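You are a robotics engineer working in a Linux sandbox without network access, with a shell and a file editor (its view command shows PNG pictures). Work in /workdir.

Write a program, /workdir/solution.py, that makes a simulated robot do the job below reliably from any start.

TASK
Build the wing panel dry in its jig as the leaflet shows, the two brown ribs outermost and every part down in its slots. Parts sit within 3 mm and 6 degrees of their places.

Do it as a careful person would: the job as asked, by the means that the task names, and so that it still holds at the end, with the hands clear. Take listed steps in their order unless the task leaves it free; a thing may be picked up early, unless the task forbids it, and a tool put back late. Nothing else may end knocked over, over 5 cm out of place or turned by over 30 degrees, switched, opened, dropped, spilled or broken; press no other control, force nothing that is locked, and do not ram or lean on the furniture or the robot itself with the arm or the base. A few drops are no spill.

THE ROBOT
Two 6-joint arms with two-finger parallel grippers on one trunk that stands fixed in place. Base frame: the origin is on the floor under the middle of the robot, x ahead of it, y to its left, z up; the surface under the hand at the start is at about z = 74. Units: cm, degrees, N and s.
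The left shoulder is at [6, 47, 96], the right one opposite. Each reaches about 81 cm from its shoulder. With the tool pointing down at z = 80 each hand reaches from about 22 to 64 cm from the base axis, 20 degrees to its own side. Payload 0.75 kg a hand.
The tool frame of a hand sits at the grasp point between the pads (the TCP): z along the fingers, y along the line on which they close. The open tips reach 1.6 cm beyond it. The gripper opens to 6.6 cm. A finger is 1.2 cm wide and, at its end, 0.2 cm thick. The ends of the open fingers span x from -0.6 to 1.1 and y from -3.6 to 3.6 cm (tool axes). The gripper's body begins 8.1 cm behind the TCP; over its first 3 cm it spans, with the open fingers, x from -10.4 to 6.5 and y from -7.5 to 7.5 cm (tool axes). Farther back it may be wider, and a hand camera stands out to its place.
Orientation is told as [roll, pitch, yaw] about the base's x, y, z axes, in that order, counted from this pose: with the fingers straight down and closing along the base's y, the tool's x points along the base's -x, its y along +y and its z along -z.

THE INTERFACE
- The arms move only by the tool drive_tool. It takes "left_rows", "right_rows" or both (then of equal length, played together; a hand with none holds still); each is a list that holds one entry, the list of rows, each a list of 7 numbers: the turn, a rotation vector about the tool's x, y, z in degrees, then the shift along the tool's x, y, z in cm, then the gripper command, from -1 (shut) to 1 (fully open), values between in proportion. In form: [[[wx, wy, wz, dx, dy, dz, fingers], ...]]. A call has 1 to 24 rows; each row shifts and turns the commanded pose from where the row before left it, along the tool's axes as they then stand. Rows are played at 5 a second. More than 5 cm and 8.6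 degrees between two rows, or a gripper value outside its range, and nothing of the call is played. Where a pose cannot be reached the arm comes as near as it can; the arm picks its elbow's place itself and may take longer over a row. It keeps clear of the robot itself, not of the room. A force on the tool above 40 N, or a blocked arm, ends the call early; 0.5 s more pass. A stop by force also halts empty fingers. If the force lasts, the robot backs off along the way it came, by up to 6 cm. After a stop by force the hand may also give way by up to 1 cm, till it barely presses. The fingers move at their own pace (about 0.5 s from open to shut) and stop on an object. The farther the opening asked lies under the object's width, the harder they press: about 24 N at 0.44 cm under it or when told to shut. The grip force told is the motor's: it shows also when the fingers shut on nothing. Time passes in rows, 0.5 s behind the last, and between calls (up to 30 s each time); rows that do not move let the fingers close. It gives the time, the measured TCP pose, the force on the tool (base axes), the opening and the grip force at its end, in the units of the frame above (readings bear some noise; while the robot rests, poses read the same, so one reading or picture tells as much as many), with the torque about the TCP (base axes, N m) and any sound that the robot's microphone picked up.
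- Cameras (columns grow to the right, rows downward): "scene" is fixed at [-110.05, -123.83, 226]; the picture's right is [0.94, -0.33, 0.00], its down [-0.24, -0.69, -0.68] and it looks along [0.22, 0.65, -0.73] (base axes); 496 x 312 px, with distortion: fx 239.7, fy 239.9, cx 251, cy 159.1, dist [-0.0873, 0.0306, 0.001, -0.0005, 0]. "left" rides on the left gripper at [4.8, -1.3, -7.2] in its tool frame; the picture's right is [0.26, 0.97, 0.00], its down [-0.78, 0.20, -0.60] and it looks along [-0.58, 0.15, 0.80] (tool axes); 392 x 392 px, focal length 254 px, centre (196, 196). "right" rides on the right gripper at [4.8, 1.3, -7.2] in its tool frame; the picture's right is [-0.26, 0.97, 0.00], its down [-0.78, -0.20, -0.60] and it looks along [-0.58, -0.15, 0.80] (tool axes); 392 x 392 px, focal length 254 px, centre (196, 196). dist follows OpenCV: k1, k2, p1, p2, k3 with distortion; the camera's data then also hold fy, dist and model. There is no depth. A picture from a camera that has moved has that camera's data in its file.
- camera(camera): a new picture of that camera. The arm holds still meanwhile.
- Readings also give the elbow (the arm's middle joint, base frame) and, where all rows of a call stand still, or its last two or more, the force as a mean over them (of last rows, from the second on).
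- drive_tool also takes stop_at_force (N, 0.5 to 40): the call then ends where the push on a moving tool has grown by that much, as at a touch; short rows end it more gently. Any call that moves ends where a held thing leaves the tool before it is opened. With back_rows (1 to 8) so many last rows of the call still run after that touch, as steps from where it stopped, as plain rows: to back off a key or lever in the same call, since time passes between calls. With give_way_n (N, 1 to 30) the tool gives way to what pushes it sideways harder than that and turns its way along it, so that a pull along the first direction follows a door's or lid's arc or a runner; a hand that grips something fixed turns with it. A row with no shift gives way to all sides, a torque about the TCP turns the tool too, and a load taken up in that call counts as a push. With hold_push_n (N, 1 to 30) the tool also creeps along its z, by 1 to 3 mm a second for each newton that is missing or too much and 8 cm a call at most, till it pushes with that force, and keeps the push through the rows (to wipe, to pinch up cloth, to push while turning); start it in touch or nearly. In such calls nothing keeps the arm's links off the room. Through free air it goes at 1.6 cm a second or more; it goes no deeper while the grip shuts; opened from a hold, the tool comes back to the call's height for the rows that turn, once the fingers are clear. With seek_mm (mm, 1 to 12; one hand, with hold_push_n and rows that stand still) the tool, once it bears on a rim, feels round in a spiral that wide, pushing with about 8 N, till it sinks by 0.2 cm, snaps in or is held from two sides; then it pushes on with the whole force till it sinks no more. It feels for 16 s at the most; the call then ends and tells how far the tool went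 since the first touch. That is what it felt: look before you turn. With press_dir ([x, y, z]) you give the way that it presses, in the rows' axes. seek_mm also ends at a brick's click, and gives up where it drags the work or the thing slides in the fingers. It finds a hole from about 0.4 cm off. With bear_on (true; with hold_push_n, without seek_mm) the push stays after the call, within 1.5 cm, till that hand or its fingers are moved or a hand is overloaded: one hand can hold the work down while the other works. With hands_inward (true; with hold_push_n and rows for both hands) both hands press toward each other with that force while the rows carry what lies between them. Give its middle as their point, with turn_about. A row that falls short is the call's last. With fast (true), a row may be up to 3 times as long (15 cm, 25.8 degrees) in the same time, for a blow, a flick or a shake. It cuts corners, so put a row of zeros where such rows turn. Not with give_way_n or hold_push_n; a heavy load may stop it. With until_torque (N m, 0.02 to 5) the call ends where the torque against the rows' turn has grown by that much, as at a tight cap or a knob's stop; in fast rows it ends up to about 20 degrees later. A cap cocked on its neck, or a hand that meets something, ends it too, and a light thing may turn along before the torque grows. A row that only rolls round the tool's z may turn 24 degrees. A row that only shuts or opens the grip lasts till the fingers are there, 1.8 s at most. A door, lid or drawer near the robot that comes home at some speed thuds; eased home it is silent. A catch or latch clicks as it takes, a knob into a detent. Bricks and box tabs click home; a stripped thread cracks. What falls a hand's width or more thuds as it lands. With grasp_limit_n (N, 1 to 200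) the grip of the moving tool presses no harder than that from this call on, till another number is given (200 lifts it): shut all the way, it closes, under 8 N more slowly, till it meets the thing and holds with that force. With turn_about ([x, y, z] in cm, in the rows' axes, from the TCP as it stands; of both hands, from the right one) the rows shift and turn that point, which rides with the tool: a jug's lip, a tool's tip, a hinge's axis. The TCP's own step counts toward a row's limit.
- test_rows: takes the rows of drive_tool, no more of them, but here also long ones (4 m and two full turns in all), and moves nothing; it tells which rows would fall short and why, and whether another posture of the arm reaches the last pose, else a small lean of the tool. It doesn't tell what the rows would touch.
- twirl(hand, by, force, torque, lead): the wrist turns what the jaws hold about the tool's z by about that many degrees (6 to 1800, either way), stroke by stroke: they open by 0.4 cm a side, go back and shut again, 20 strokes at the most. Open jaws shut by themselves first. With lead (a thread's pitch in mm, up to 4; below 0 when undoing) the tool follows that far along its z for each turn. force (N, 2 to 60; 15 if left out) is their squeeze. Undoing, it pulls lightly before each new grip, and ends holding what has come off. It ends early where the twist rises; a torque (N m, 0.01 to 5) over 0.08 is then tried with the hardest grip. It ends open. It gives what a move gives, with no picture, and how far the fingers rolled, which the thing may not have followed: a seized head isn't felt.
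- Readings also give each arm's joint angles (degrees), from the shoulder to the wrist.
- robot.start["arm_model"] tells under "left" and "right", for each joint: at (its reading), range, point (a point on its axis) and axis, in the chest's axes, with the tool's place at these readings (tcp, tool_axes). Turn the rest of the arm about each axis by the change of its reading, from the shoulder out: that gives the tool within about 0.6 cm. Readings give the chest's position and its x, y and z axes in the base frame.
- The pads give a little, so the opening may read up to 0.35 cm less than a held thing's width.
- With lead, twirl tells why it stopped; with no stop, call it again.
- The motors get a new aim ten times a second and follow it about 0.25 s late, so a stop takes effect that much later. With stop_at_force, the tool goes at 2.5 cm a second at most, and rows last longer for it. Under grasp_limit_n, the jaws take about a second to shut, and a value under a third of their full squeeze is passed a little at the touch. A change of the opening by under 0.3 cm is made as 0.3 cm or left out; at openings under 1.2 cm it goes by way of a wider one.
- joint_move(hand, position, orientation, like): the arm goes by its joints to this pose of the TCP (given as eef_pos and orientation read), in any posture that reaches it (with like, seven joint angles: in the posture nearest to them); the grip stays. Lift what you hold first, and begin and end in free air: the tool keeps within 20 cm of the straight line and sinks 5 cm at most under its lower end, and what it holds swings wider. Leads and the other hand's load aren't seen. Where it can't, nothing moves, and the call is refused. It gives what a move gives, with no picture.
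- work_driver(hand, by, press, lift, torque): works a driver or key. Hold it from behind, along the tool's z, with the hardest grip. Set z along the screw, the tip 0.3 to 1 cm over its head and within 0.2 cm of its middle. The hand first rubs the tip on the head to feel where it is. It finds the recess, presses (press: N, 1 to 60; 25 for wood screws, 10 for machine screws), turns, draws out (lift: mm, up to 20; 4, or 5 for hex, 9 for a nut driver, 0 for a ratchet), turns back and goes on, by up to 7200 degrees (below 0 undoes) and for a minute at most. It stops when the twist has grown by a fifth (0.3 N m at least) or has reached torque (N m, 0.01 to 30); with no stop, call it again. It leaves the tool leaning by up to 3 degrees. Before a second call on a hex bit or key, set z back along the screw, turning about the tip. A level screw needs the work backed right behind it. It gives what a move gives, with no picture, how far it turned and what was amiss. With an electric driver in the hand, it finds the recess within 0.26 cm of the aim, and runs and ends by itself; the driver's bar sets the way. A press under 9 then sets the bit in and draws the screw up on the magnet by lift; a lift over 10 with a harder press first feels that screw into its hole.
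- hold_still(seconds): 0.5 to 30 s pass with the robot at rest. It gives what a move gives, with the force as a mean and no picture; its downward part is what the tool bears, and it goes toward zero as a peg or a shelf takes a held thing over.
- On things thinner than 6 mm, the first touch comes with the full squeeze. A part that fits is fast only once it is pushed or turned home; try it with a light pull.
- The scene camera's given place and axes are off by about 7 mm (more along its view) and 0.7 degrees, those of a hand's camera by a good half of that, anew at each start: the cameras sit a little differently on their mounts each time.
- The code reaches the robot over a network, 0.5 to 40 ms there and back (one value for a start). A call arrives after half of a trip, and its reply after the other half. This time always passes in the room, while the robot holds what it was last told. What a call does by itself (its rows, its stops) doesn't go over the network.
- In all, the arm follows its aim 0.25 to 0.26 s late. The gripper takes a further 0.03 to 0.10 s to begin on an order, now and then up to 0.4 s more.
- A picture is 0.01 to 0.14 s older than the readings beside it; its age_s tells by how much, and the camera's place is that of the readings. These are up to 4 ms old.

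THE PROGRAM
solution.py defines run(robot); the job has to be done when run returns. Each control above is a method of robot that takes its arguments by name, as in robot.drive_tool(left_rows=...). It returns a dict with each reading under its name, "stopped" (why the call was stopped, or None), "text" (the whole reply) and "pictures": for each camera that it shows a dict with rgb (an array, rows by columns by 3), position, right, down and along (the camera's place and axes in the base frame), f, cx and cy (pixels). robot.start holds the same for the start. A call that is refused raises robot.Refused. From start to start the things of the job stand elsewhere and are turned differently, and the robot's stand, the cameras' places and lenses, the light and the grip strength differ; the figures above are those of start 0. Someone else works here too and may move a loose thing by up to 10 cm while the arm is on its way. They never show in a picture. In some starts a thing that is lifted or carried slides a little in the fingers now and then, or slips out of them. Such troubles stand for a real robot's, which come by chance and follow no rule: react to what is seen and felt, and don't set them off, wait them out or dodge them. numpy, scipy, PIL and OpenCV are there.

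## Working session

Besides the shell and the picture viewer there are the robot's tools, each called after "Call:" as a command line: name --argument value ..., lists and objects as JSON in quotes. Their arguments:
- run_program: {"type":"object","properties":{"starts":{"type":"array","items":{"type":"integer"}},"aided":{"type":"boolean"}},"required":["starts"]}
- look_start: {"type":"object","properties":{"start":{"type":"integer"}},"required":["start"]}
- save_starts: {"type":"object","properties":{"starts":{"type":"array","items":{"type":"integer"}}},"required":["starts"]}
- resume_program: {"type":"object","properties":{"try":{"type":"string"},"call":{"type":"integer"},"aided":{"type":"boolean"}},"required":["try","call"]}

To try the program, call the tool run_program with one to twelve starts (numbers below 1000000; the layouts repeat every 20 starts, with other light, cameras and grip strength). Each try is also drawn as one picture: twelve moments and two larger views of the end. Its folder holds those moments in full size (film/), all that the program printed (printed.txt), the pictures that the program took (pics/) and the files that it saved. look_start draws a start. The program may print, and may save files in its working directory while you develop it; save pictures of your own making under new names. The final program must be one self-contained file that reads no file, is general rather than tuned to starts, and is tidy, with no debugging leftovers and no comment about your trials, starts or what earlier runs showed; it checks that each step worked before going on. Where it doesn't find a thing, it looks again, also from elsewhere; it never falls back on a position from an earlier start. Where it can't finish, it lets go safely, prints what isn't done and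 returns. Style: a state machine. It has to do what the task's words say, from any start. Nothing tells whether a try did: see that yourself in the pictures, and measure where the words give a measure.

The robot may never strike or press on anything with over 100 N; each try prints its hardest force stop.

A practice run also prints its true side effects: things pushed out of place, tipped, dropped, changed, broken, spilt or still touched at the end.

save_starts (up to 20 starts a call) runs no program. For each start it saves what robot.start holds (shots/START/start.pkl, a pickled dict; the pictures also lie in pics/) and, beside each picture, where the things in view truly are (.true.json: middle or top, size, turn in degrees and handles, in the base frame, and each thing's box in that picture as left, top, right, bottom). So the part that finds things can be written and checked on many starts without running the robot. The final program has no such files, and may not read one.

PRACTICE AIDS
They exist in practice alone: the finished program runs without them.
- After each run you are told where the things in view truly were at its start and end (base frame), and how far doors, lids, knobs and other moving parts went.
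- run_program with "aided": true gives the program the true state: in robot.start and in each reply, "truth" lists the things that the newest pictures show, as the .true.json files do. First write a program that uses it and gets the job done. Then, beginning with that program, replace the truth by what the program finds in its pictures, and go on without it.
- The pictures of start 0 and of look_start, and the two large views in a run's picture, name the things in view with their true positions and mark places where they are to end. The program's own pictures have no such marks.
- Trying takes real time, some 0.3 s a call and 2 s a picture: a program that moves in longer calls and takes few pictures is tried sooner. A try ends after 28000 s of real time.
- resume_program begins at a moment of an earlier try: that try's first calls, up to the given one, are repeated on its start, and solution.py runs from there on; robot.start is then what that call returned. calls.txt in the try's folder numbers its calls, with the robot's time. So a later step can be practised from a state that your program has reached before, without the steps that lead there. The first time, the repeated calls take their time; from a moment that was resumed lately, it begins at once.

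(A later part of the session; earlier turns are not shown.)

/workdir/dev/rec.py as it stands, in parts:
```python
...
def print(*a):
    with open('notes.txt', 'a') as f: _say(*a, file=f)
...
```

Call:
run_program --starts '[168,169,170,171,172,173,174,175,176,177,178,179]'

```text
start 168: the program ran to its end; ended at 1366 s after 739 calls; force stops 0; side effects: none; picture: runs/036_start168/film.png
truly, at the start (base frame, cm): main spar middle [41.2, -7.7, 76.0], turned -84.0 degrees; rear spar middle [37.2, -8.2, 75.5], turned -84.0 degrees; servo mount middle [37.7, 15.7, 75.5], turned -31.0 degrees; carbon tube middle [47.0, -32.4, 75.9], turned -11.0 degrees; spruce stringer middle [46.2, -36.4, 75.8], turned -11.0 degrees; leading edge strip middle [45.3, -41.0, 76.5], turned -11.0 degrees; trailing edge strip middle [58.9, -56.0, 74.8], turned -141.0 degrees; spar holder middle [39.2, -7.9, 74.8], turned -84.0 degrees
truly, at the end (base frame, cm): main spar middle [52.2, -8.5, 77.6], turned -90.0 degrees; rear spar middle [59.7, -8.5, 77.1], turned -90.0 degrees; end rib middle [55.2, 6.5, 77.7], turned -90.0 degrees; foam core rib middle [55.2, -18.5, 77.7], turned -91.0 degrees; foam core rib middle [55.2, -13.5, 77.7], turned -91.0 degrees; foam core rib middle [55.2, -3.5, 77.7], turned -91.0 degrees; foam core rib middle [55.2, -8.5, 77.7], turned -91.0 degrees; foam core rib middle [55.2, 1.5, 77.7], turned -91.0 degrees; end rib middle [55.2, -23.5, 77.7], turned -90.0 degrees; servo mount middle [56.0, -16.0, 77.7], turned -89.0 degrees; servo mount middle [56.0, -1.0, 77.7], turned -90.0 degrees; carbon tube middle [50.1, -8.4, 78.4], turned -90.0 degrees; spruce stringer middle [57.7, -8.6, 78.2], turned -90.0 degrees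; leading edge strip middle [47.6, -8.5, 77.3], turned -90.0 degrees; trailing edge strip middle [63.9, -8.6, 76.8], turned -90.0 degrees; blue mailer left inner wall middle [46.7, -68.1, 74.1], turned to -0.0 degrees (shut 90.0, open 0.0)
truly, parts that move: blue mailer left inner wall turns from 90 (shut) to 0 (open) degrees: 0 at the start, 0 to 0 on the way, -0 at the end; blue mailer left outer wall turns from 90 (shut) to 0 (open) degrees: 0 at the start, 0 to 0 on the way, 0 at the end; blue mailer front wall turns from 90 (shut) to 0 (open) degrees: -0 at the start, -0 to -0 on the way, -0 at the end; blue mailer left front ear turns from 90 (shut) to 0 (open) degrees: -0 at the start, -0 to -0 on the way, -0 at the end; blue mailer left back ear turns from 90 (shut) to 0 (open) degrees: 0 at the start, 0 to 0 on the way, 0 at the end; blue mailer lid turns from 90 (shut) to 0 (open) degrees: -0 at the start, -0 to -0 on the way, -0 at the end; blue mailer back wall turns from 90 (shut) to 0 (open) degrees: -0 at the start, -0 to -0 on the way, -0 at the end; blue mailer tuck flap turns from 90 (shut) to 0 (open) degrees: -0 at the start, -0 to -0 on the way, -0 at the end
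The wing panel is built.

start 169: the program ran to its end; ended at 1307 s after 713 calls; force stops 0; side effects: none; picture: runs/036_start169/film.png
truly, at the start (base frame, cm): main spar middle [32.3, -2.0, 76.0], turned -91.0 degrees; rear spar middle [30.3, 5.7, 75.5], turned -91.0 degrees; end rib middle [62.0, 36.9, 76.1], turned -90.0 degrees; foam core rib middle [62.0, 43.9, 76.1], turned -90.0 degrees; foam core rib middle [62.0, 40.4, 76.1], turned -90.0 degrees; foam core rib middle [62.0, 33.4, 76.1], turned -90.0 degrees; foam core rib middle [62.0, 29.9, 76.1], turned -90.0 degrees; foam core rib middle [62.1, 22.9, 76.1], turned -90.0 degrees; end rib middle [62.0, 26.4, 76.1], turned -90.0 degrees; servo mount middle [40.8, 39.1, 75.5], turned -78.0 degrees; servo mount middle [41.5, 20.7, 75.5], turned -51.0 degrees; carbon tube middle [49.6, -29.4, 75.9], turned -20.0 degrees; spruce stringer middle [48.2, -33.2, 75.8], turned -20.0 degrees; leading edge strip middle [46.6, -37.6, 76.5], turned -20.0 degrees; trailing edge strip middle [44.4, -43.5, 76.0], turned -20.0 degrees; spar holder middle [30.3, -1.9, 74.8], turned -91.0 degrees
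truly, at the end (base frame, cm): main spar middle [47.2, -3.5, 77.6], turned -90.0 degrees; rear spar middle [54.7, -3.5, 77.1], turned -90.0 degrees; foam core rib middle [50.2, -13.5, 77.7], turned -90.0 degrees; foam core rib middle [50.2, -8.5, 77.7], turned -90.0 degrees; foam core rib middle [50.2, 1.5, 77.7], turned -90.0 degrees; foam core rib middle [50.2, 6.5, 77.7], turned -90.0 degrees; foam core rib middle [50.2, -3.5, 77.7], turned -90.0 degrees; end rib middle [50.2, -18.5, 77.7], turned -90.0 degrees; servo mount middle [50.9, -10.9, 77.7], turned -90.0 degrees; servo mount middle [50.9, 4.1, 77.7], turned -90.0 degrees; carbon tube middle [45.1, -3.5, 78.4], turned 90.0 degrees; spruce stringer middle [52.7, -3.4, 78.2], turned 90.0 degrees; leading edge strip middle [42.6, -3.5, 77.3], turned -90.0 degrees; trailing edge strip middle [58.8, -3.5, 76.8], turned -90.0 degrees; blue mailer left inner wall middle [41.7, -63.1, 74.1], turned to 0.0 degrees (shut 90.0, open 0.0); blue mailer left wall top middle [41.7, -66.5, 74.1], turned to 0.0 degrees (shut 90.0, open 0.0)
truly, parts that move: blue mailer left inner wall turns from 90 (shut) to 0 (open) degrees: 0 at the start, 0 to 0 on the way, 0 at the end; blue mailer left front ear turns from 90 (shut) to 0 (open) degrees: -0 at the start, -0 to -0 on the way, -0 at the end; blue mailer left outer wall turns from 90 (shut) to 0 (open) degrees: -0 at the start, -0 to -0 on the way, -0 at the end; blue mailer left back ear turns from 90 (shut) to 0 (open) degrees: 0 at the start, 0 to 0 on the way, 0 at the end; blue mailer front wall turns from 90 (shut) to 0 (open) degrees: 0 at the start, 0 to 0 on the way, 0 at the end; blue mailer left lid wing turns from 90 (shut) to 0 (open) degrees: 0 at the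 start, 0 to 0 on the way, 0 at the end; blue mailer left wall top turns from 90 (shut) to 0 (open) degrees: 0 at the start, 0 to 0 on the way, 0 at the end
The wing panel is built.

start 170: the program ran to its end; ended at 1359 s after 722 calls; force stops 0; side effects: none; picture: runs/036_start170/film.png
truly, at the start (base frame, cm): main spar middle [32.2, 2.2, 76.0], turned -90.0 degrees; rear spar middle [28.2, 2.3, 75.5], turned -90.0 degrees; end rib middle [55.8, 37.6, 76.1], turned -79.0 degrees; foam core rib middle [54.4, 44.5, 76.1], turned -79.0 degrees; foam core rib middle [55.1, 41.0, 76.1], turned -79.0 degrees; foam core rib middle [56.5, 34.2, 76.1], turned -79.0 degrees; foam core rib middle [57.2, 30.7, 76.1], turned -79.0 degrees; foam core rib middle [58.6, 23.9, 76.1], turned -79.0 degrees; end rib middle [57.9, 27.3, 76.1], turned -79.0 degrees; servo mount middle [31.0, 34.3, 75.5], turned 144.0 degrees; servo mount middle [40.7, 26.7, 75.5], turned 41.0 degrees; carbon tube middle [43.6, -21.7, 75.9], turned 4.0 degrees; spruce stringer middle [43.9, -25.7, 75.8], turned 4.0 degrees; leading edge strip middle [44.2, -30.4, 76.5], turned 4.0 degrees; trailing edge strip middle [49.4, -40.3, 75.4], turned 169.0 degrees; spar holder middle [30.2, 2.2, 74.8], turned -90.0 degrees
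truly, at the end (base frame, cm): main spar middle [47.2, 1.5, 77.6], turned -90.0 degrees; rear spar middle [54.7, 1.5, 77.1], turned -90.0 degrees; foam core rib middle [50.2, -8.5, 77.7], turned -91.0 degrees; foam core rib middle [50.2, 6.5, 77.7], turned -90.0 degrees; foam core rib middle [50.2, 1.5, 77.7], turned -91.0 degrees; foam core rib middle [50.2, -3.5, 77.7], turned -91.0 degrees; end rib middle [50.2, -13.5, 77.7], turned -91.0 degrees; servo mount middle [51.0, -6.0, 77.7], turned -90.0 degrees; carbon tube middle [45.1, 1.7, 78.4], turned -90.0 degrees; spruce stringer middle [52.7, 1.7, 78.2], turned 90.0 degrees; leading edge strip middle [42.6, 1.6, 77.3], turned -90.0 degrees; trailing edge strip middle [58.8, 1.5, 76.8], turned -90.0 degrees; blue mailer left inner wall middle [41.7, -58.1, 74.1], turned to 0.0 degrees (shut 90.0, open 0.0); blue mailer left wall top middle [41.7, -61.5, 74.1], turned to 0.0 degrees (shut 90.0, open 0.0); blue mailer left front ear middle [33.0, -66.0, 74.1], turned to -0.0 degrees (shut 90.0, open 0.0); blue mailer left outer wall middle [41.7, -65.0, 74.1], turned to -0.0 degrees (shut 90.0, open 0.0)
truly, parts that move: blue mailer left inner wall turns from 90 (shut) to 0 (open) degrees: 0 at the start, 0 to 0 on the way, 0 at the end; blue mailer left outer wall turns from 90 (shut) to 0 (open) degrees: -0 at the start, -0 to -0 on the way, -0 at the end; blue mailer front wall turns from 90 (shut) to 0 (open) degrees: 0 at the start, 0 to 0 on the way, 0 at the end; blue mailer left wall top turns from 90 (shut) to 0 (open) degrees: 0 at the start, 0 to 0 on the way, 0 at the end; blue mailer left front ear turns from 90 (shut) to 0 (open) degrees: -0 at the start, -0 to -0 on the way, -0 at the end
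The wing panel is built.

start 171: the program ran to its end; ended at 1509 s after 805 calls; force stops 0; side effects: none; picture: runs/036_start171/film.png
truly, at the start (base frame, cm): main spar middle [33.0, -9.0, 76.0], turned -89.0 degrees; rear spar middle [29.0, -9.1, 75.5], turned -89.0 degrees; end rib middle [62.7, 26.3, 76.1], turned -86.0 degrees; foam core rib middle [62.2, 33.3, 76.1], turned -86.0 degrees; foam core rib middle [62.4, 29.8, 76.1], turned -86.0 degrees; foam core rib middle [62.9, 22.8, 76.1], turned -86.0 degrees; foam core rib middle [63.2, 19.3, 76.1], turned -86.0 degrees; foam core rib middle [63.7, 12.3, 76.1], turned -86.0 degrees; end rib middle [63.4, 15.8, 76.1], turned -86.0 degrees; servo mount middle [43.8, 12.2, 75.5], turned 109.0 degrees; servo mount middle [34.4, 24.9, 75.5], turned -12.0 degrees; carbon tube middle [44.8, -35.6, 75.9], turned 1.0 degrees; spruce stringer middle [44.9, -39.6, 75.8], turned 1.0 degrees; leading edge strip middle [44.9, -44.4, 76.5], turned 1.0 degrees; trailing edge strip middle [53.1, -57.1, 74.6], turned 0.0 degrees; spar holder middle [31.0, -9.1, 74.8], turned -89.0 degrees
truly, at the end (base frame, cm): main spar middle [47.2, -13.4, 77.6], turned -90.0 degrees; rear spar middle [54.7, -13.5, 77.1], turned 90.0 degrees; end rib middle [50.2, 1.5, 77.7], turned -91.0 degrees; foam core rib middle [50.3, -23.5, 77.7], turned -90.0 degrees; foam core rib middle [50.2, -18.4, 77.7], turned -91.0 degrees; foam core rib middle [50.2, -13.5, 77.7], turned -90.0 degrees; foam core rib middle [50.2, -8.4, 77.7], turned -90.0 degrees; foam core rib middle [50.2, -3.5, 77.7], turned -91.0 degrees; end rib middle [50.3, -28.5, 77.7], turned -91.0 degrees; servo mount middle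 [51.0, -5.9, 77.7], turned -91.0 degrees; servo mount middle [51.0, -20.9, 77.7], turned -90.0 degrees; carbon tube middle [45.1, -13.4, 78.4], turned -90.0 degrees; spruce stringer middle [52.7, -13.5, 78.2], turned -90.0 degrees; leading edge strip middle [42.6, -13.5, 77.3], turned -90.0 degrees; trailing edge strip middle [58.9, -13.5, 76.8], turned -90.0 degrees; strip holder middle [44.9, -43.8, 75.0], turned -89.0 degrees
truly, parts that move: blue mailer left inner wall turns from 90 (shut) to 0 (open) degrees: 0 at the start, 0 to 0 on the way, 0 at the end
The wing panel is built.

start 172: the program ran to its end; ended at 1295 s after 693 calls; force stops 0; side effects: none; picture: runs/036_start172/film.png
truly, at the start (base frame, cm): main spar middle [39.9, 0.5, 76.0], turned -84.0 degrees; rear spar middle [36.0, 0.0, 75.5], turned -84.0 degrees; end rib middle [52.4, 35.3, 76.1], turned -93.0 degrees; foam core rib middle [52.8, 42.3, 76.1], turned -93.0 degrees; foam core rib middle [52.6, 38.8, 76.1], turned -93.0 degrees; foam core rib middle [52.2, 31.8, 76.1], turned -93.0 degrees; foam core rib middle [51.9, 28.3, 76.1], turned -93.0 degrees; foam core rib middle [51.5, 21.4, 76.1], turned -93.0 degrees; end rib middle [51.7, 24.9, 76.1], turned -93.0 degrees; servo mount middle [39.5, 25.3, 75.5], turned -78.0 degrees; servo mount middle [38.5, 36.9, 75.5], turned 6.0 degrees; carbon tube middle [49.8, -25.1, 75.9], turned 1.0 degrees; spruce stringer middle [49.9, -29.1, 75.8], turned 1.0 degrees; leading edge strip middle [50.0, -33.8, 76.5], turned 1.0 degrees; trailing edge strip middle [53.0, -48.1, 74.6], turned 178.0 degrees; rib holder middle [52.2, 31.8, 74.7], turned -93.0 degrees
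truly, at the end (base frame, cm): main spar middle [52.2, -3.5, 77.6], turned -90.0 degrees; rear spar middle [59.7, -3.5, 77.1], turned -90.0 degrees; end rib middle [55.2, -18.5, 77.7], turned -90.0 degrees; foam core rib middle [55.2, -13.5, 77.7], turned -90.0 degrees; foam core rib middle [55.2, -8.5, 77.7], turned -90.0 degrees; foam core rib middle [55.2, -3.5, 77.7], turned -90.0 degrees; foam core rib middle [55.2, 1.5, 77.7], turned -90.0 degrees; foam core rib middle [55.2, 6.5, 77.7], turned -90.0 degrees; end rib middle [55.2, 11.5, 77.7], turned -90.0 degrees; servo mount middle [55.9, -11.1, 77.7], turned -90.0 degrees; servo mount middle [56.0, 4.0, 77.7], turned -90.0 degrees; carbon tube middle [50.1, -3.4, 78.4], turned 90.0 degrees; spruce stringer middle [57.7, -3.3, 78.2], turned 90.0 degrees; leading edge strip middle [47.6, -3.5, 77.3], turned -90.0 degrees; trailing edge strip middle [63.9, -3.6, 76.8], turned -90.0 degrees; blue mailer left inner wall middle [46.7, -63.1, 74.1], turned to 0.0 degrees (shut 90.0, open 0.0)
truly, parts that move: blue mailer left inner wall turns from 90 (shut) to 0 (open) degrees: 0 at the start, 0 to 0 on the way, 0 at the end
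The wing panel is built.

start 173: the program ran to its end; ended at 1476 s after 768 calls; force stops 0; side effects: none; picture: runs/036_start173/film.png
truly, at the start (base frame, cm): main spar middle [32.8, -21.6, 76.0], turned -87.0 degrees; rear spar middle [28.8, -21.8, 75.5], turned -87.0 degrees; foam core rib middle [55.6, 12.1, 76.1], turned -92.0 degrees; foam core rib middle [55.4, 5.1, 76.1], turned -92.0 degrees; end rib middle [55.5, 8.6, 76.1], turned -92.0 degrees; servo mount middle [36.8, 9.4, 75.5], turned 111.0 degrees; carbon tube middle [44.3, -43.1, 75.9], turned 0.0 degrees; spruce stringer middle [44.2, -47.1, 75.8], turned 0.0 degrees; leading edge strip middle [54.6, -65.0, 75.1], turned -1.0 degrees; trailing edge strip middle [43.9, -56.2, 76.0], turned -14.0 degrees; spar holder middle [30.8, -21.7, 74.8], turned -87.0 degrees; strip holder middle [44.2, -51.3, 75.0], turned -90.0 degrees; wing panel leaflet middle [76.1, -15.0, 87.3], turned -88.0 degrees
truly, at the end (base frame, cm): main spar middle [47.2, -18.5, 77.6], turned 90.0 degrees; rear spar middle [54.7, -18.5, 77.1], turned 90.0 degrees; end rib middle [50.2, -33.5, 77.7], turned -90.0 degrees; foam core rib middle [50.2, -28.5, 77.7], turned -90.0 degrees; foam core rib middle [50.2, -23.4, 77.7], turned -90.0 degrees; foam core rib middle [50.2, -18.4, 77.7], turned -90.0 degrees; foam core rib middle [50.2, -13.4, 77.7], turned -90.0 degrees; foam core rib middle [50.2, -8.4, 77.7], turned -90.0 degrees; end rib middle [50.2, -3.5, 77.7], turned -90.0 degrees; servo mount middle [51.1, -25.9, 77.7], turned -90.0 degrees; servo mount middle [51.1, -11.0, 77.7], turned -90.0 degrees; carbon tube middle [45.1, -18.3, 78.4], turned -90.0 degrees; spruce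 stringer middle [52.7, -18.5, 78.2], turned -90.0 degrees; leading edge strip middle [42.5, -18.5, 77.3], turned -90.0 degrees; trailing edge strip middle [58.8, -18.5, 76.8], turned -90.0 degrees; strip holder middle [44.2, -51.3, 75.0], turned -90.0 degrees
truly, parts that move: blue mailer left inner wall turns from 90 (shut) to 0 (open) degrees: 0 at the start, 0 to 0 on the way, 0 at the end; blue mailer left outer wall turns from 90 (shut) to 0 (open) degrees: -0 at the start, -0 to -0 on the way, -0 at the end; blue mailer left front ear turns from 90 (shut) to 0 (open) degrees: -0 at the start, -0 to -0 on the way, -0 at the end; blue mailer left back ear turns from 90 (shut) to 0 (open) degrees: 0 at the start, 0 to 0 on the way, 0 at the end; blue mailer left lid wing turns from 90 (shut) to 0 (open) degrees: 0 at the start, 0 to 0 on the way, 0 at the end
The wing panel is built.

start 174: the program ran to its end; ended at 1442 s after 785 calls; force stops 0; side effects: none; picture: runs/036_start174/film.png
truly, at the start (base frame, cm): main spar middle [35.3, -9.9, 76.0], turned -90.0 degrees; rear spar middle [30.3, 11.2, 74.9], turned -94.0 degrees; end rib middle [54.6, 30.5, 76.1], turned -74.0 degrees; foam core rib middle [52.6, 37.2, 76.1], turned -74.0 degrees; foam core rib middle [53.6, 33.8, 76.1], turned -74.0 degrees; foam core rib middle [55.6, 27.1, 76.1], turned -74.0 degrees; foam core rib middle [56.5, 23.8, 76.1], turned -74.0 degrees; foam core rib middle [58.5, 17.0, 76.1], turned -74.0 degrees; end rib middle [57.5, 20.4, 76.1], turned -74.0 degrees; servo mount middle [37.1, 16.8, 75.5], turned 100.0 degrees; servo mount middle [38.4, 25.5, 75.5], turned -116.0 degrees; carbon tube middle [58.4, -30.2, 75.9], turned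 10.0 degrees; spruce stringer middle [59.0, -34.2, 75.8], turned 10.0 degrees; leading edge strip middle [59.8, -38.8, 76.5], turned 10.0 degrees; trailing edge strip middle [66.1, -49.8, 75.4], turned -18.0 degrees; spar holder middle [33.3, -9.8, 74.8], turned -90.0 degrees
truly, at the end (base frame, cm): main spar middle [47.2, -8.5, 77.6], turned -90.0 degrees; rear spar middle [54.7, -8.5, 77.1], turned -90.0 degrees; end rib middle [50.2, 6.5, 77.7], turned -90.0 degrees; foam core rib middle [50.2, -13.5, 77.7], turned -90.0 degrees; foam core rib middle [50.2, -18.5, 77.7], turned -90.0 degrees; foam core rib middle [50.3, 1.5, 77.7], turned -90.0 degrees; foam core rib middle [50.3, -8.5, 77.7], turned -90.0 degrees; foam core rib middle [50.3, -3.5, 77.7], turned -90.0 degrees; end rib middle [50.2, -23.5, 77.7], turned -90.0 degrees; servo mount middle [51.0, -1.0, 77.7], turned -90.0 degrees; servo mount middle [51.0, -15.9, 77.7], turned -90.0 degrees; carbon tube middle [45.2, -8.5, 78.4], turned 90.0 degrees; spruce stringer middle [52.8, -8.6, 78.2], turned 90.0 degrees; leading edge strip middle [42.6, -8.5, 77.3], turned -90.0 degrees; trailing edge strip middle [58.9, -8.6, 76.8], turned -90.0 degrees; blue mailer left inner wall middle [41.7, -68.1, 74.1], turned to 0.0 degrees (shut 90.0, open 0.0)
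truly, parts that move: blue mailer left inner wall turns from 90 (shut) to 0 (open) degrees: 0 at the start, 0 to 0 on the way, 0 at the end; blue mailer left front ear turns from 90 (shut) to 0 (open) degrees: -0 at the start, -0 to -0 on the way, -0 at the end
The wing panel is built.

start 175: the program ran to its end; ended at 1514 s after 793 calls; force stops 0; side effects: none; picture: runs/036_start175/film.png
truly, at the start (base frame, cm): main spar middle [36.7, 3.2, 76.0], turned -81.0 degrees; rear spar middle [32.8, 2.5, 75.5], turned -81.0 degrees; end rib middle [52.0, 33.5, 76.1], turned -79.0 degrees; foam core rib middle [50.7, 40.4, 76.1], turned -79.0 degrees; foam core rib middle [51.4, 36.9, 76.1], turned -79.0 degrees; foam core rib middle [52.6, 30.1, 76.1], turned -79.0 degrees; foam core rib middle [53.3, 26.6, 76.1], turned -79.0 degrees; foam core rib middle [54.6, 19.7, 76.1], turned -79.0 degrees; end rib middle [53.9, 23.2, 76.1], turned -79.0 degrees; servo mount middle [38.1, 43.0, 75.5], turned -30.0 degrees; servo mount middle [35.6, 29.5, 75.5], turned -12.0 degrees; carbon tube middle [51.0, -29.1, 75.9], turned -2.0 degrees; spruce stringer middle [50.9, -33.1, 75.8], turned -2.0 degrees; leading edge strip middle [50.7, -37.8, 76.5], turned -2.0 degrees; trailing edge strip middle [51.3, -50.6, 75.6], turned -146.0 degrees; rib holder middle [52.6, 30.1, 74.7], turned -79.0 degrees
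truly, at the end (base frame, cm): main spar middle [47.2, -3.5, 77.6], turned -90.0 degrees; rear spar middle [54.7, -3.5, 77.1], turned -90.0 degrees; end rib middle [50.2, 11.5, 77.7], turned -90.0 degrees; foam core rib middle [50.2, -13.5, 77.7], turned -90.0 degrees; foam core rib middle [50.2, -8.5, 77.7], turned -90.0 degrees; foam core rib middle [50.2, 6.6, 77.7], turned -90.0 degrees; foam core rib middle [50.2, -3.4, 77.7], turned -90.0 degrees; foam core rib middle [50.2, 1.5, 77.7], turned -90.0 degrees; end rib middle [50.2, -18.5, 77.7], turned -90.0 degrees; servo mount middle [51.0, -11.0, 77.7], turned -90.0 degrees; servo mount middle [51.0, 4.0, 77.7], turned -90.0 degrees; carbon tube middle [45.2, -3.4, 78.4], turned 90.0 degrees; spruce stringer middle [52.7, -3.3, 78.2], turned 90.0 degrees; leading edge strip middle [42.6, -3.5, 77.3], turned -90.0 degrees; trailing edge strip middle [58.8, -3.4, 76.8], turned -90.0 degrees; blue mailer left inner wall middle [41.7, -63.1, 74.2], turned to -0.0 degrees (shut 90.0, open 0.0)
truly, parts that move: blue mailer left inner wall turns from 90 (shut) to 0 (open) degrees: 0 at the start, 0 to 0 on the way, -0 at the end
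The wing panel is built.

start 176: the program ran to its end; ended at 1390 s after 723 calls; force stops 0; side effects: none; picture: runs/036_start176/film.png
truly, at the start (base frame, cm): main spar middle [34.5, 5.3, 76.0], turned -82.0 degrees; rear spar middle [30.5, 4.7, 75.5], turned -82.0 degrees; end rib middle [56.2, 34.4, 76.1], turned -84.0 degrees; foam core rib middle [55.5, 41.4, 76.1], turned -84.0 degrees; foam core rib middle [55.9, 37.9, 76.1], turned -84.0 degrees; foam core rib middle [56.6, 30.9, 76.1], turned -84.0 degrees; foam core rib middle [56.9, 27.4, 76.1], turned -84.0 degrees; foam core rib middle [57.6, 20.5, 76.1], turned -84.0 degrees; end rib middle [57.3, 23.9, 76.1], turned -84.0 degrees; servo mount middle [32.1, 38.4, 75.5], turned -83.0 degrees; servo mount middle [41.8, 31.1, 75.5], turned -117.0 degrees; carbon tube middle [43.2, -26.2, 75.9], turned 8.0 degrees; spruce stringer middle [43.8, -30.2, 75.8], turned 8.0 degrees; leading edge strip middle [44.5, -34.8, 76.5], turned 8.0 degrees; trailing edge strip middle [58.3, -52.9, 74.6], turned 178.0 degrees; spar holder middle [32.5, 5.0, 74.8], turned -82.0 degrees
truly, at the end (base frame, cm): main spar middle [47.2, -3.5, 77.6], turned -90.0 degrees; rear spar middle [54.7, -3.5, 77.1], turned -90.0 degrees; end rib middle [50.2, 11.6, 77.7], turned -90.0 degrees; foam core rib middle [50.2, -13.4, 77.7], turned -90.0 degrees; foam core rib middle [50.2, -8.4, 77.7], turned -90.0 degrees; foam core rib middle [50.2, 6.6, 77.7], turned -90.0 degrees; foam core rib middle [50.2, -3.4, 77.7], turned -90.0 degrees; foam core rib middle [50.2, 1.6, 77.7], turned -90.0 degrees; end rib middle [50.2, -18.5, 77.7], turned -90.0 degrees; servo mount middle [51.0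, -10.9, 77.7], turned -90.0 degrees; servo mount middle [51.0, 4.0, 77.7], turned -90.0 degrees; carbon tube middle [45.1, -3.3, 78.4], turned -90.0 degrees; spruce stringer middle [52.7, -3.5, 78.2], turned -90.0 degrees; leading edge strip middle [42.6, -3.5, 77.3], turned -90.0 degrees; trailing edge strip middle [58.8, -3.5, 76.8], turned -90.0 degrees; blue mailer left inner wall middle [41.7, -63.1, 74.1], turned to 0.0 degrees (shut 90.0, open 0.0)
truly, parts that move: blue mailer front wall turns from 90 (shut) to 0 (open) degrees: 0 at the start, 0 to 0 on the way, 0 at the end; blue mailer left inner wall turns from 90 (shut) to 0 (open) degrees: 0 at the start, 0 to 0 on the way, 0 at the end
Trouble: the main spar is not where it was.
The wing panel is built.

start 177: the program ran to its end; ended at 1677 s after 897 calls; force stops 0; side effects: none; picture: runs/036_start177/film.png
truly, at the start (base frame, cm): main spar middle [38.2, -5.7, 76.0], turned -85.0 degrees; rear spar middle [34.3, -6.0, 75.5], turned -85.0 degrees; end rib middle [60.6, 29.8, 76.1], turned -84.0 degrees; foam core rib middle [59.8, 36.7, 76.1], turned -84.0 degrees; foam core rib middle [60.2, 33.3, 76.1], turned -84.0 degrees; foam core rib middle [61.0, 26.3, 76.1], turned -84.0 degrees; foam core rib middle [61.4, 22.8, 76.1], turned -84.0 degrees; foam core rib middle [62.1, 15.9, 76.1], turned -84.0 degrees; end rib middle [61.7, 19.3, 76.1], turned -84.0 degrees; servo mount middle [39.2, 20.7, 75.5], turned -35.0 degrees; servo mount middle [41.0, 31.6, 75.5], turned -168.0 degrees; carbon tube middle [51.4, -34.2, 75.9], turned 5.0 degrees; spruce stringer middle [51.8, -38.2, 75.8], turned 5.0 degrees; leading edge strip middle [51.7, -56.2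, 75.1], turned -1.0 degrees; trailing edge strip middle [52.7, -49.2, 76.0], turned 5.0 degrees; spar holder middle [36.2, -5.9, 74.8], turned -85.0 degrees
truly, at the end (base frame, cm): main spar middle [52.2, -8.5, 77.6], turned -90.0 degrees; rear spar middle [59.7, -8.5, 77.1], turned -90.0 degrees; end rib middle [55.3, 6.5, 77.7], turned -91.0 degrees; foam core rib middle [55.2, -18.5, 77.7], turned -91.0 degrees; foam core rib middle [55.2, -13.5, 77.7], turned -91.0 degrees; foam core rib middle [55.2, -8.5, 77.7], turned -91.0 degrees; foam core rib middle [55.2, 1.5, 77.7], turned -91.0 degrees; foam core rib middle [55.2, -3.5, 77.7], turned -91.0 degrees; end rib middle [55.2, -23.5, 77.7], turned -91.0 degrees; servo mount middle [55.9, -0.9, 77.7], turned -90.0 degrees; servo mount middle [56.0, -16.1, 77.7], turned -90.0 degrees; carbon tube middle [50.1, -8.4, 78.4], turned -90.0 degrees; spruce stringer middle [57.7, -8.5, 78.2], turned 90.0 degrees; leading edge strip middle [47.6, -8.6, 77.3], turned -90.0 degrees; trailing edge strip middle [63.8, -8.5, 76.8], turned -90.0 degrees; blue mailer left inner wall middle [46.7, -68.1, 74.1], turned to 0.0 degrees (shut 90.0, open 0.0)
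truly, parts that move: blue mailer left inner wall turns from 90 (shut) to 0 (open) degrees: 0 at the start, 0 to 0 on the way, 0 at the end
Trouble: the fingers missed the carbon tube.
Trouble: the carbon tube is not where it was.
Trouble: the carbon tube is not down in its slots.
The wing panel is built.

start 178: the program ran to its end; ended at 1430 s after 749 calls; force stops 0; side effects: none; picture: runs/036_start178/film.png
truly, at the start (base frame, cm): main spar middle [35.8, 2.8, 76.0], turned -96.0 degrees; rear spar middle [31.8, 3.2, 75.5], turned -96.0 degrees; end rib middle [56.1, 34.0, 76.1], turned -87.0 degrees; foam core rib middle [55.7, 40.9, 76.1], turned -87.0 degrees; foam core rib middle [55.9, 37.4, 76.1], turned -87.0 degrees; foam core rib middle [56.3, 30.5, 76.1], turned -87.0 degrees; foam core rib middle [56.5, 27.0, 76.1], turned -87.0 degrees; foam core rib middle [56.9, 20.0, 76.1], turned -87.0 degrees; end rib middle [56.7, 23.5, 76.1], turned -87.0 degrees; servo mount middle [32.8, 40.4, 75.5], turned -127.0 degrees; servo mount middle [44.3, 32.7, 75.5], turned 176.0 degrees; carbon tube middle [50.0, -27.2, 75.9], turned 9.0 degrees; spruce stringer middle [50.6, -31.1, 75.8], turned 9.0 degrees; leading edge strip middle [51.3, -35.8, 76.5], turned 9.0 degrees; trailing edge strip middle [56.8, -44.8, 75.4], turned 169.0 degrees; spar holder middle [33.8, 3.0, 74.8], turned -96.0 degrees
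truly, at the end (base frame, cm): main spar middle [47.2, -3.5, 77.6], turned -90.0 degrees; rear spar middle [54.7, -3.5, 77.1], turned -90.0 degrees; end rib middle [50.2, 11.5, 77.7], turned -90.0 degrees; foam core rib middle [50.2, -13.5, 77.7], turned -90.0 degrees; foam core rib middle [50.2, -8.5, 77.7], turned -90.0 degrees; foam core rib middle [50.2, -3.5, 77.7], turned -90.0 degrees; foam core rib middle [50.2, 6.5, 77.7], turned -90.0 degrees; foam core rib middle [50.2, 1.5, 77.7], turned -90.0 degrees; end rib middle [50.2, -18.5, 77.7], turned -90.0 degrees; servo mount middle [51.0, -11.1, 77.7], turned -90.0 degrees; servo mount middle [50.9, 4.1, 77.7], turned -90.0 degrees; carbon tube middle [45.1, -3.5, 78.4], turned 90.0 degrees; spruce stringer middle [52.7, -3.4, 78.2], turned 90.0 degrees; leading edge strip middle [42.6, -3.5, 77.3], turned -90.0 degrees; trailing edge strip middle [58.8, -3.5, 76.8], turned -90.0 degrees; blue mailer left inner wall middle [41.7, -63.1, 74.1], turned to 0.0 degrees (shut 90.0, open 0.0)
truly, parts that move: blue mailer left inner wall turns from 90 (shut) to 0 (open) degrees: 0 at the start, 0 to 0 on the way, 0 at the end; blue mailer left wall top turns from 90 (shut) to 0 (open) degrees: 0 at the start, 0 to 0 on the way, 0 at the end; blue mailer left front ear turns from 90 (shut) to 0 (open) degrees: -0 at the start, -0 to -0 on the way, -0 at the end; blue mailer left outer wall turns from 90 (shut) to 0 (open) degrees: -0 at the start, -0 to -0 on the way, -0 at the end; blue mailer left back ear turns from 90 (shut) to 0 (open) degrees: 0 at the start, 0 to 0 on the way, 0 at the end
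Trouble: the main spar is not down in its slots.
The wing panel is built.

start 179: the program ran to its end; ended at 1546 s after 816 calls; force stops 0; side effects: none; picture: runs/036_start179/film.png
truly, at the start (base frame, cm): main spar middle [38.2, -6.1, 76.0], turned -94.0 degrees; rear spar middle [34.2, -5.8, 75.5], turned -94.0 degrees; end rib middle [60.9, 29.4, 76.1], turned -79.0 degrees; foam core rib middle [59.6, 36.3, 76.1], turned -79.0 degrees; foam core rib middle [60.3, 32.8, 76.1], turned -79.0 degrees; foam core rib middle [61.6, 26.0, 76.1], turned -79.0 degrees; foam core rib middle [62.3, 22.5, 76.1], turned -79.0 degrees; foam core rib middle [63.6, 15.6, 76.1], turned -79.0 degrees; end rib middle [62.9, 19.1, 76.1], turned -79.0 degrees; servo mount middle [45.3, 22.1, 75.5], turned 118.0 degrees; servo mount middle [46.2, 32.4, 75.5], turned 107.0 degrees; carbon tube middle [53.6, -31.5, 75.9], turned -4.0 degrees; spruce stringer middle [53.3, -35.5, 75.8], turned -4.0 degrees; leading edge strip middle [53.0, -40.2, 76.5], turned -4.0 degrees; trailing edge strip middle [51.7, -54.2, 75.5], turned 25.0 degrees; spar holder middle [36.2, -6.0, 74.8], turned -94.0 degrees
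truly, at the end (base frame, cm): main spar middle [52.2, -8.5, 77.6], turned -90.0 degrees; rear spar middle [59.7, -8.5, 77.1], turned -90.0 degrees; end rib middle [55.2, 6.5, 77.7], turned -90.0 degrees; foam core rib middle [55.2, -13.5, 77.7], turned -90.0 degrees; foam core rib middle [55.2, -18.5, 77.7], turned -91.0 degrees; foam core rib middle [55.2, -8.5, 77.7], turned -91.0 degrees; foam core rib middle [55.2, 1.5, 77.7], turned -91.0 degrees; foam core rib middle [55.2, -3.5, 77.7], turned -90.0 degrees; end rib middle [55.2, -23.5, 77.7], turned -91.0 degrees; servo mount middle [56.0, -16.1, 77.7], turned -90.0 degrees; servo mount middle [56.0, -0.9, 77.7], turned -90.0 degrees; carbon tube middle [50.1, -8.5, 78.4], turned 90.0 degrees; spruce stringer middle [57.7, -8.7, 78.2], turned 90.0 degrees; leading edge strip middle [47.6, -8.5, 77.3], turned -90.0 degrees; trailing edge strip middle [63.8, -8.5, 76.8], turned -90.0 degrees; blue mailer left inner wall middle [46.7, -68.1, 74.1], turned to 0.0 degrees (shut 90.0, open 0.0)
truly, parts that move: blue mailer left inner wall turns from 90 (shut) to 0 (open) degrees: 0 at the start, 0 to 0 on the way, 0 at the end; blue mailer left front ear turns from 90 (shut) to 0 (open) degrees: -0 at the start, -0 to -0 on the way, -0 at the end; blue mailer left outer wall turns from 90 (shut) to 0 (open) degrees: -0 at the start, -0 to -0 on the way, -0 at the end; blue mailer left wall top turns from 90 (shut) to 0 (open) degrees: 0 at the start, 0 to 0 on the way, 0 at the end; blue mailer left back ear turns from 90 (shut) to 0 (open) degrees: 0 at the start, 0 to 0 on the way, 0 at the end; blue mailer left lid wing turns from 90 (shut) to 0 (open) degrees: 0 at the start, 0 to 0 on the way, 0 at the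 end; blue mailer back wall turns from 90 (shut) to 0 (open) degrees: -0 at the start, -0 to -0 on the way, -0 at the end; blue mailer front wall turns from 90 (shut) to 0 (open) degrees: 0 at the start, 0 to 0 on the way, 0 at the end
Trouble: stopped in row 6 (left hand): the held thing left the tool; the commanded pose is now the measured one.
Trouble: the servo mount is not where it was.
Trouble: the trailing edge is not where it was.
The wing panel is built.
```

```bash
cd /workdir && cat > tmp/lastpics.py <<'EOF'
import cv2,glob,numpy as np,sys
rows=[]
for s in sys.argv[1:]:
    f=sorted(glob.glob(f'runs/036_start{s}/pics/*.png'),key=lambda f:int(f.split('/')[-1].split('_')[0]))[-4:]
    ims=[cv2.imread(x) for x in f]
    for im,x in zip(ims,f): cv2.putText(im,s+' '+x.split('/')[-1],(5,15),0,0.5,(0,255,255),1)
    rows.append(np.hstack(ims))
cv2.imwrite('tmp/a.png',np.vstack(rows))
EOF
python tmp/lastpics.py 169 170
```

```text
(no output)
```

View /workdir/tmp/a.png

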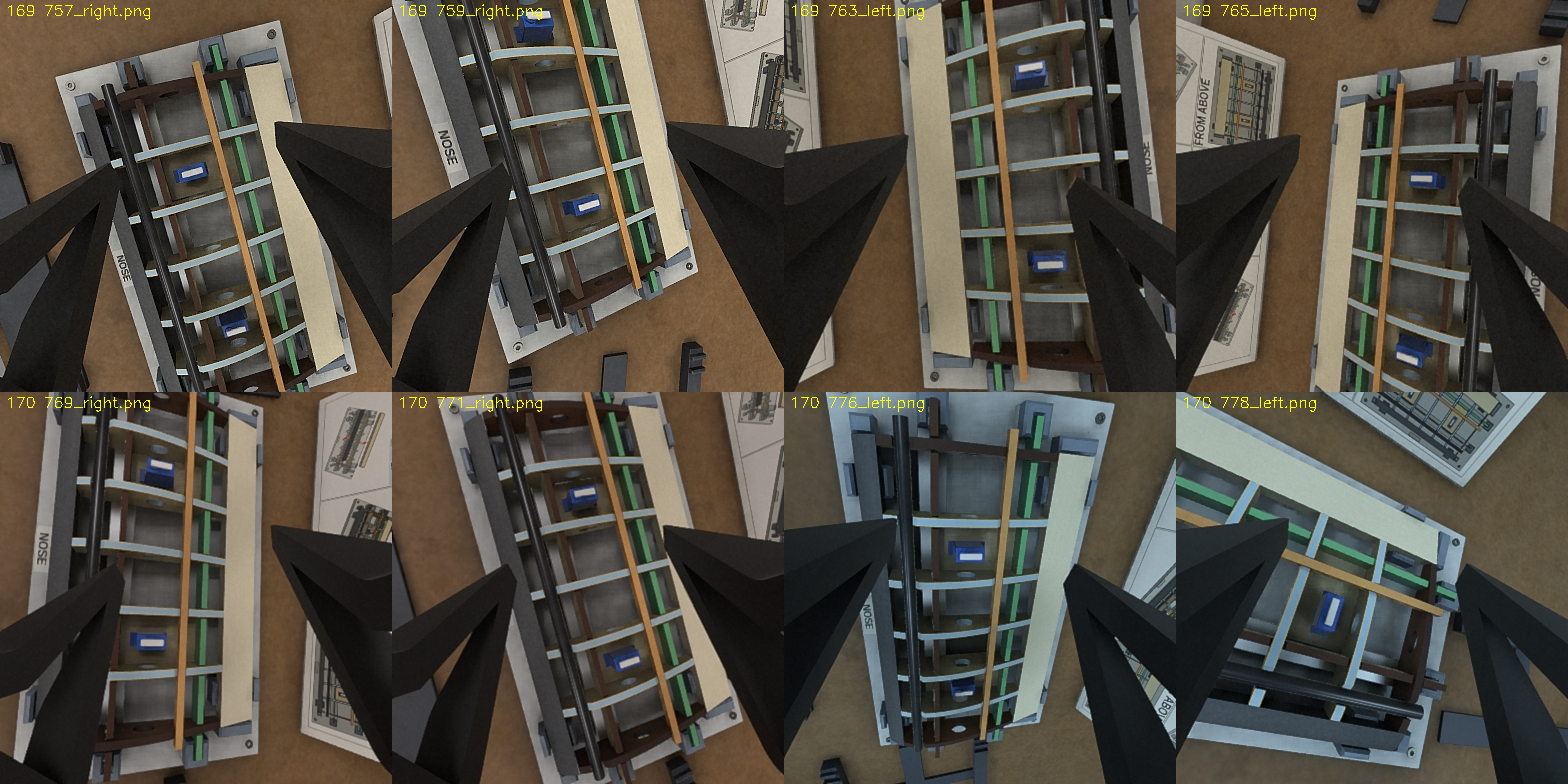

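```bash
cd /workdir && python - <<'EOF'
import cv2,numpy as np
a=[cv2.imread(f'runs/036_start{s}/film.png') for s in (177,179)]
print([x.shape for x in a])
w=max(x.shape[1] for x in a)
cv2.imwrite('tmp/a.png',np.vstack([cv2.copyMakeBorder(x,0,6,0,w-x.shape[1],0) for x in a]))
EOF
cmp solution.py runs/036_start179/solution.py && cmp solution.py tmp/final_034.py && echo identical
```

```text
[(1000, 1280, 3), (1000, 1280, 3)]
identical
```

View /workdir/tmp/a.png

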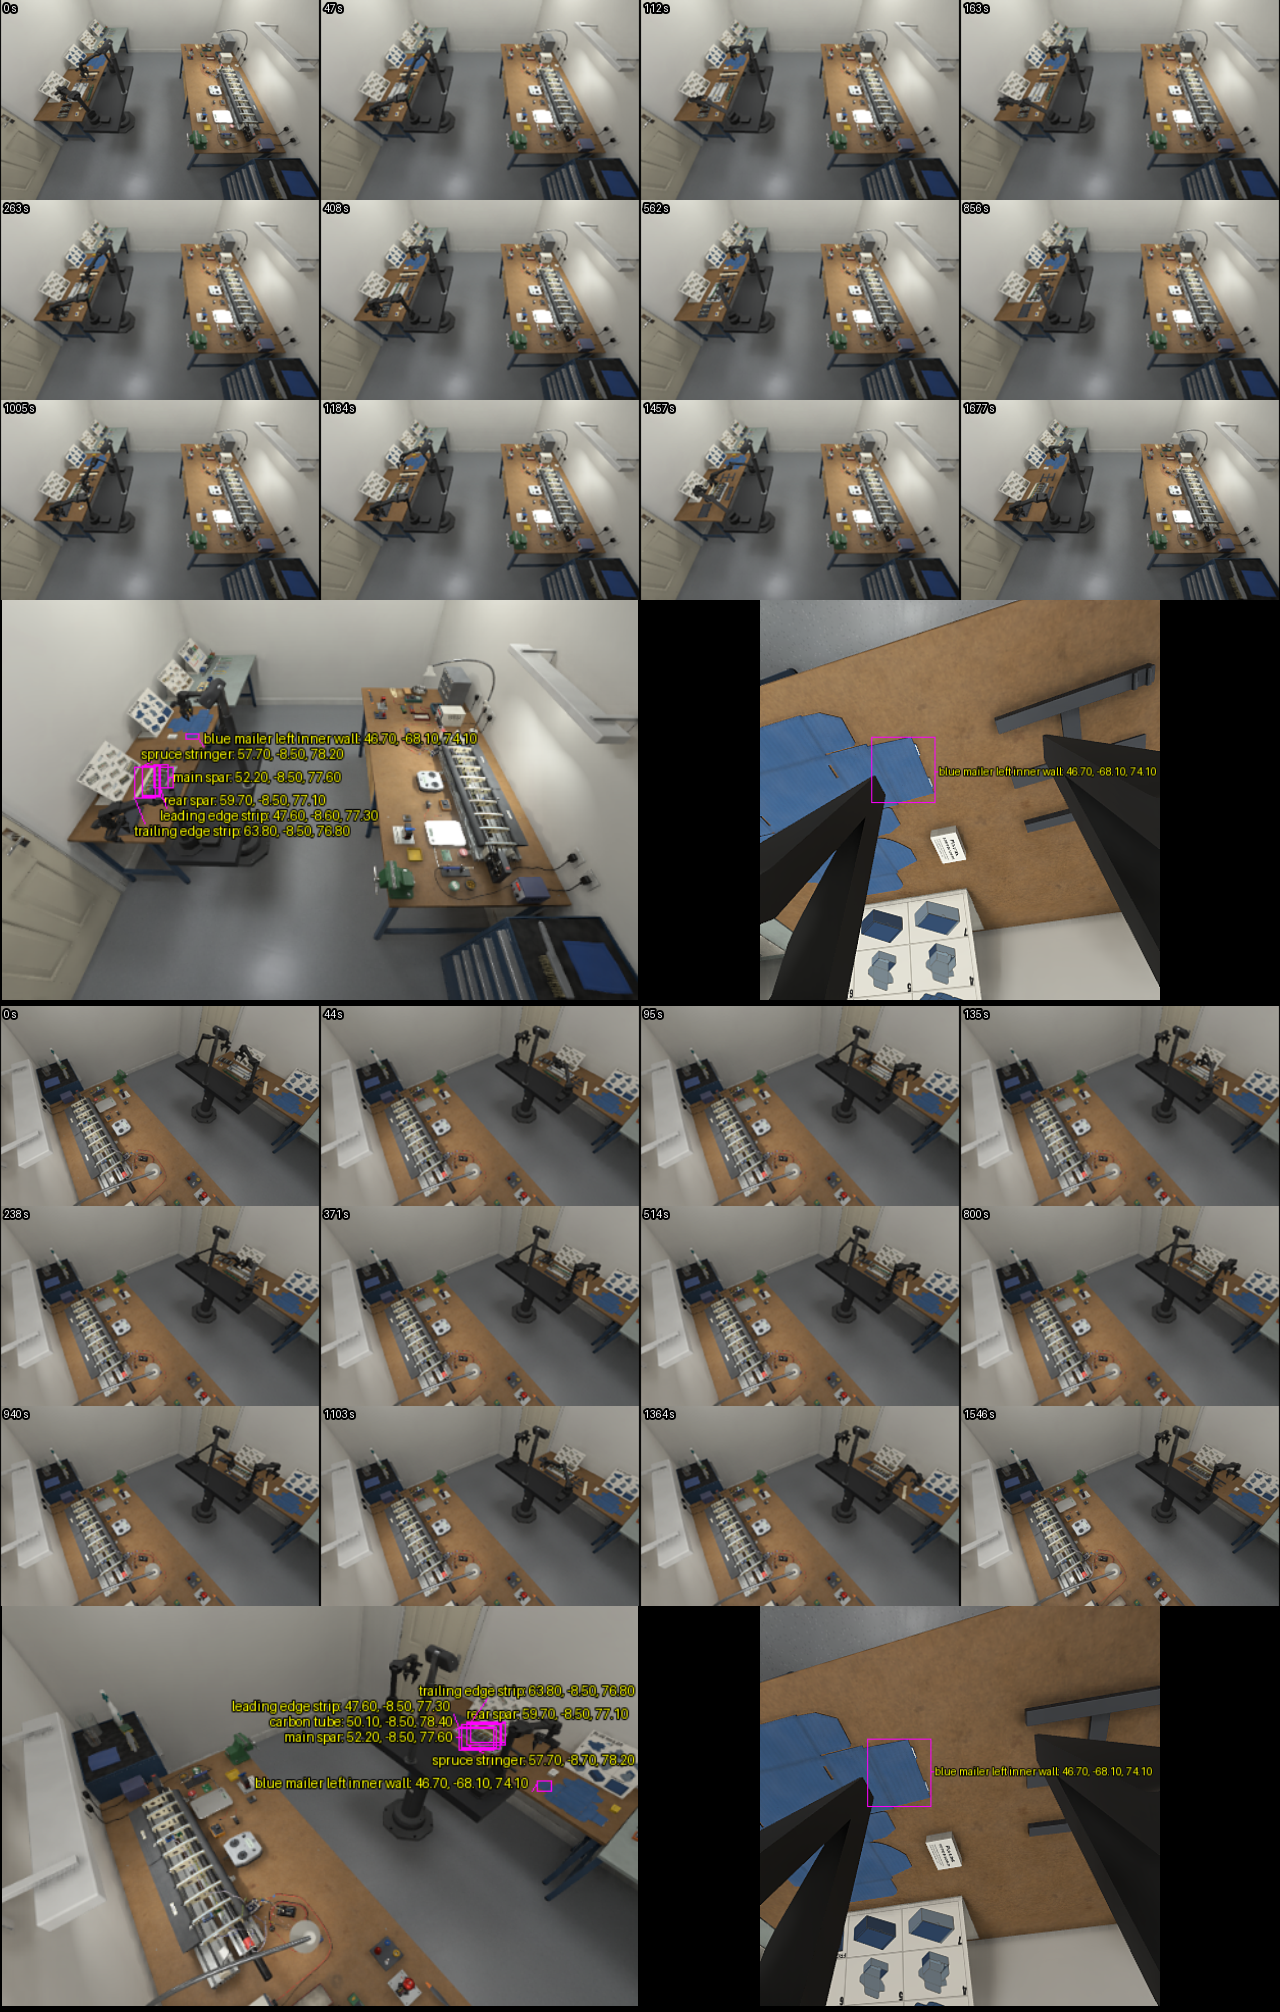

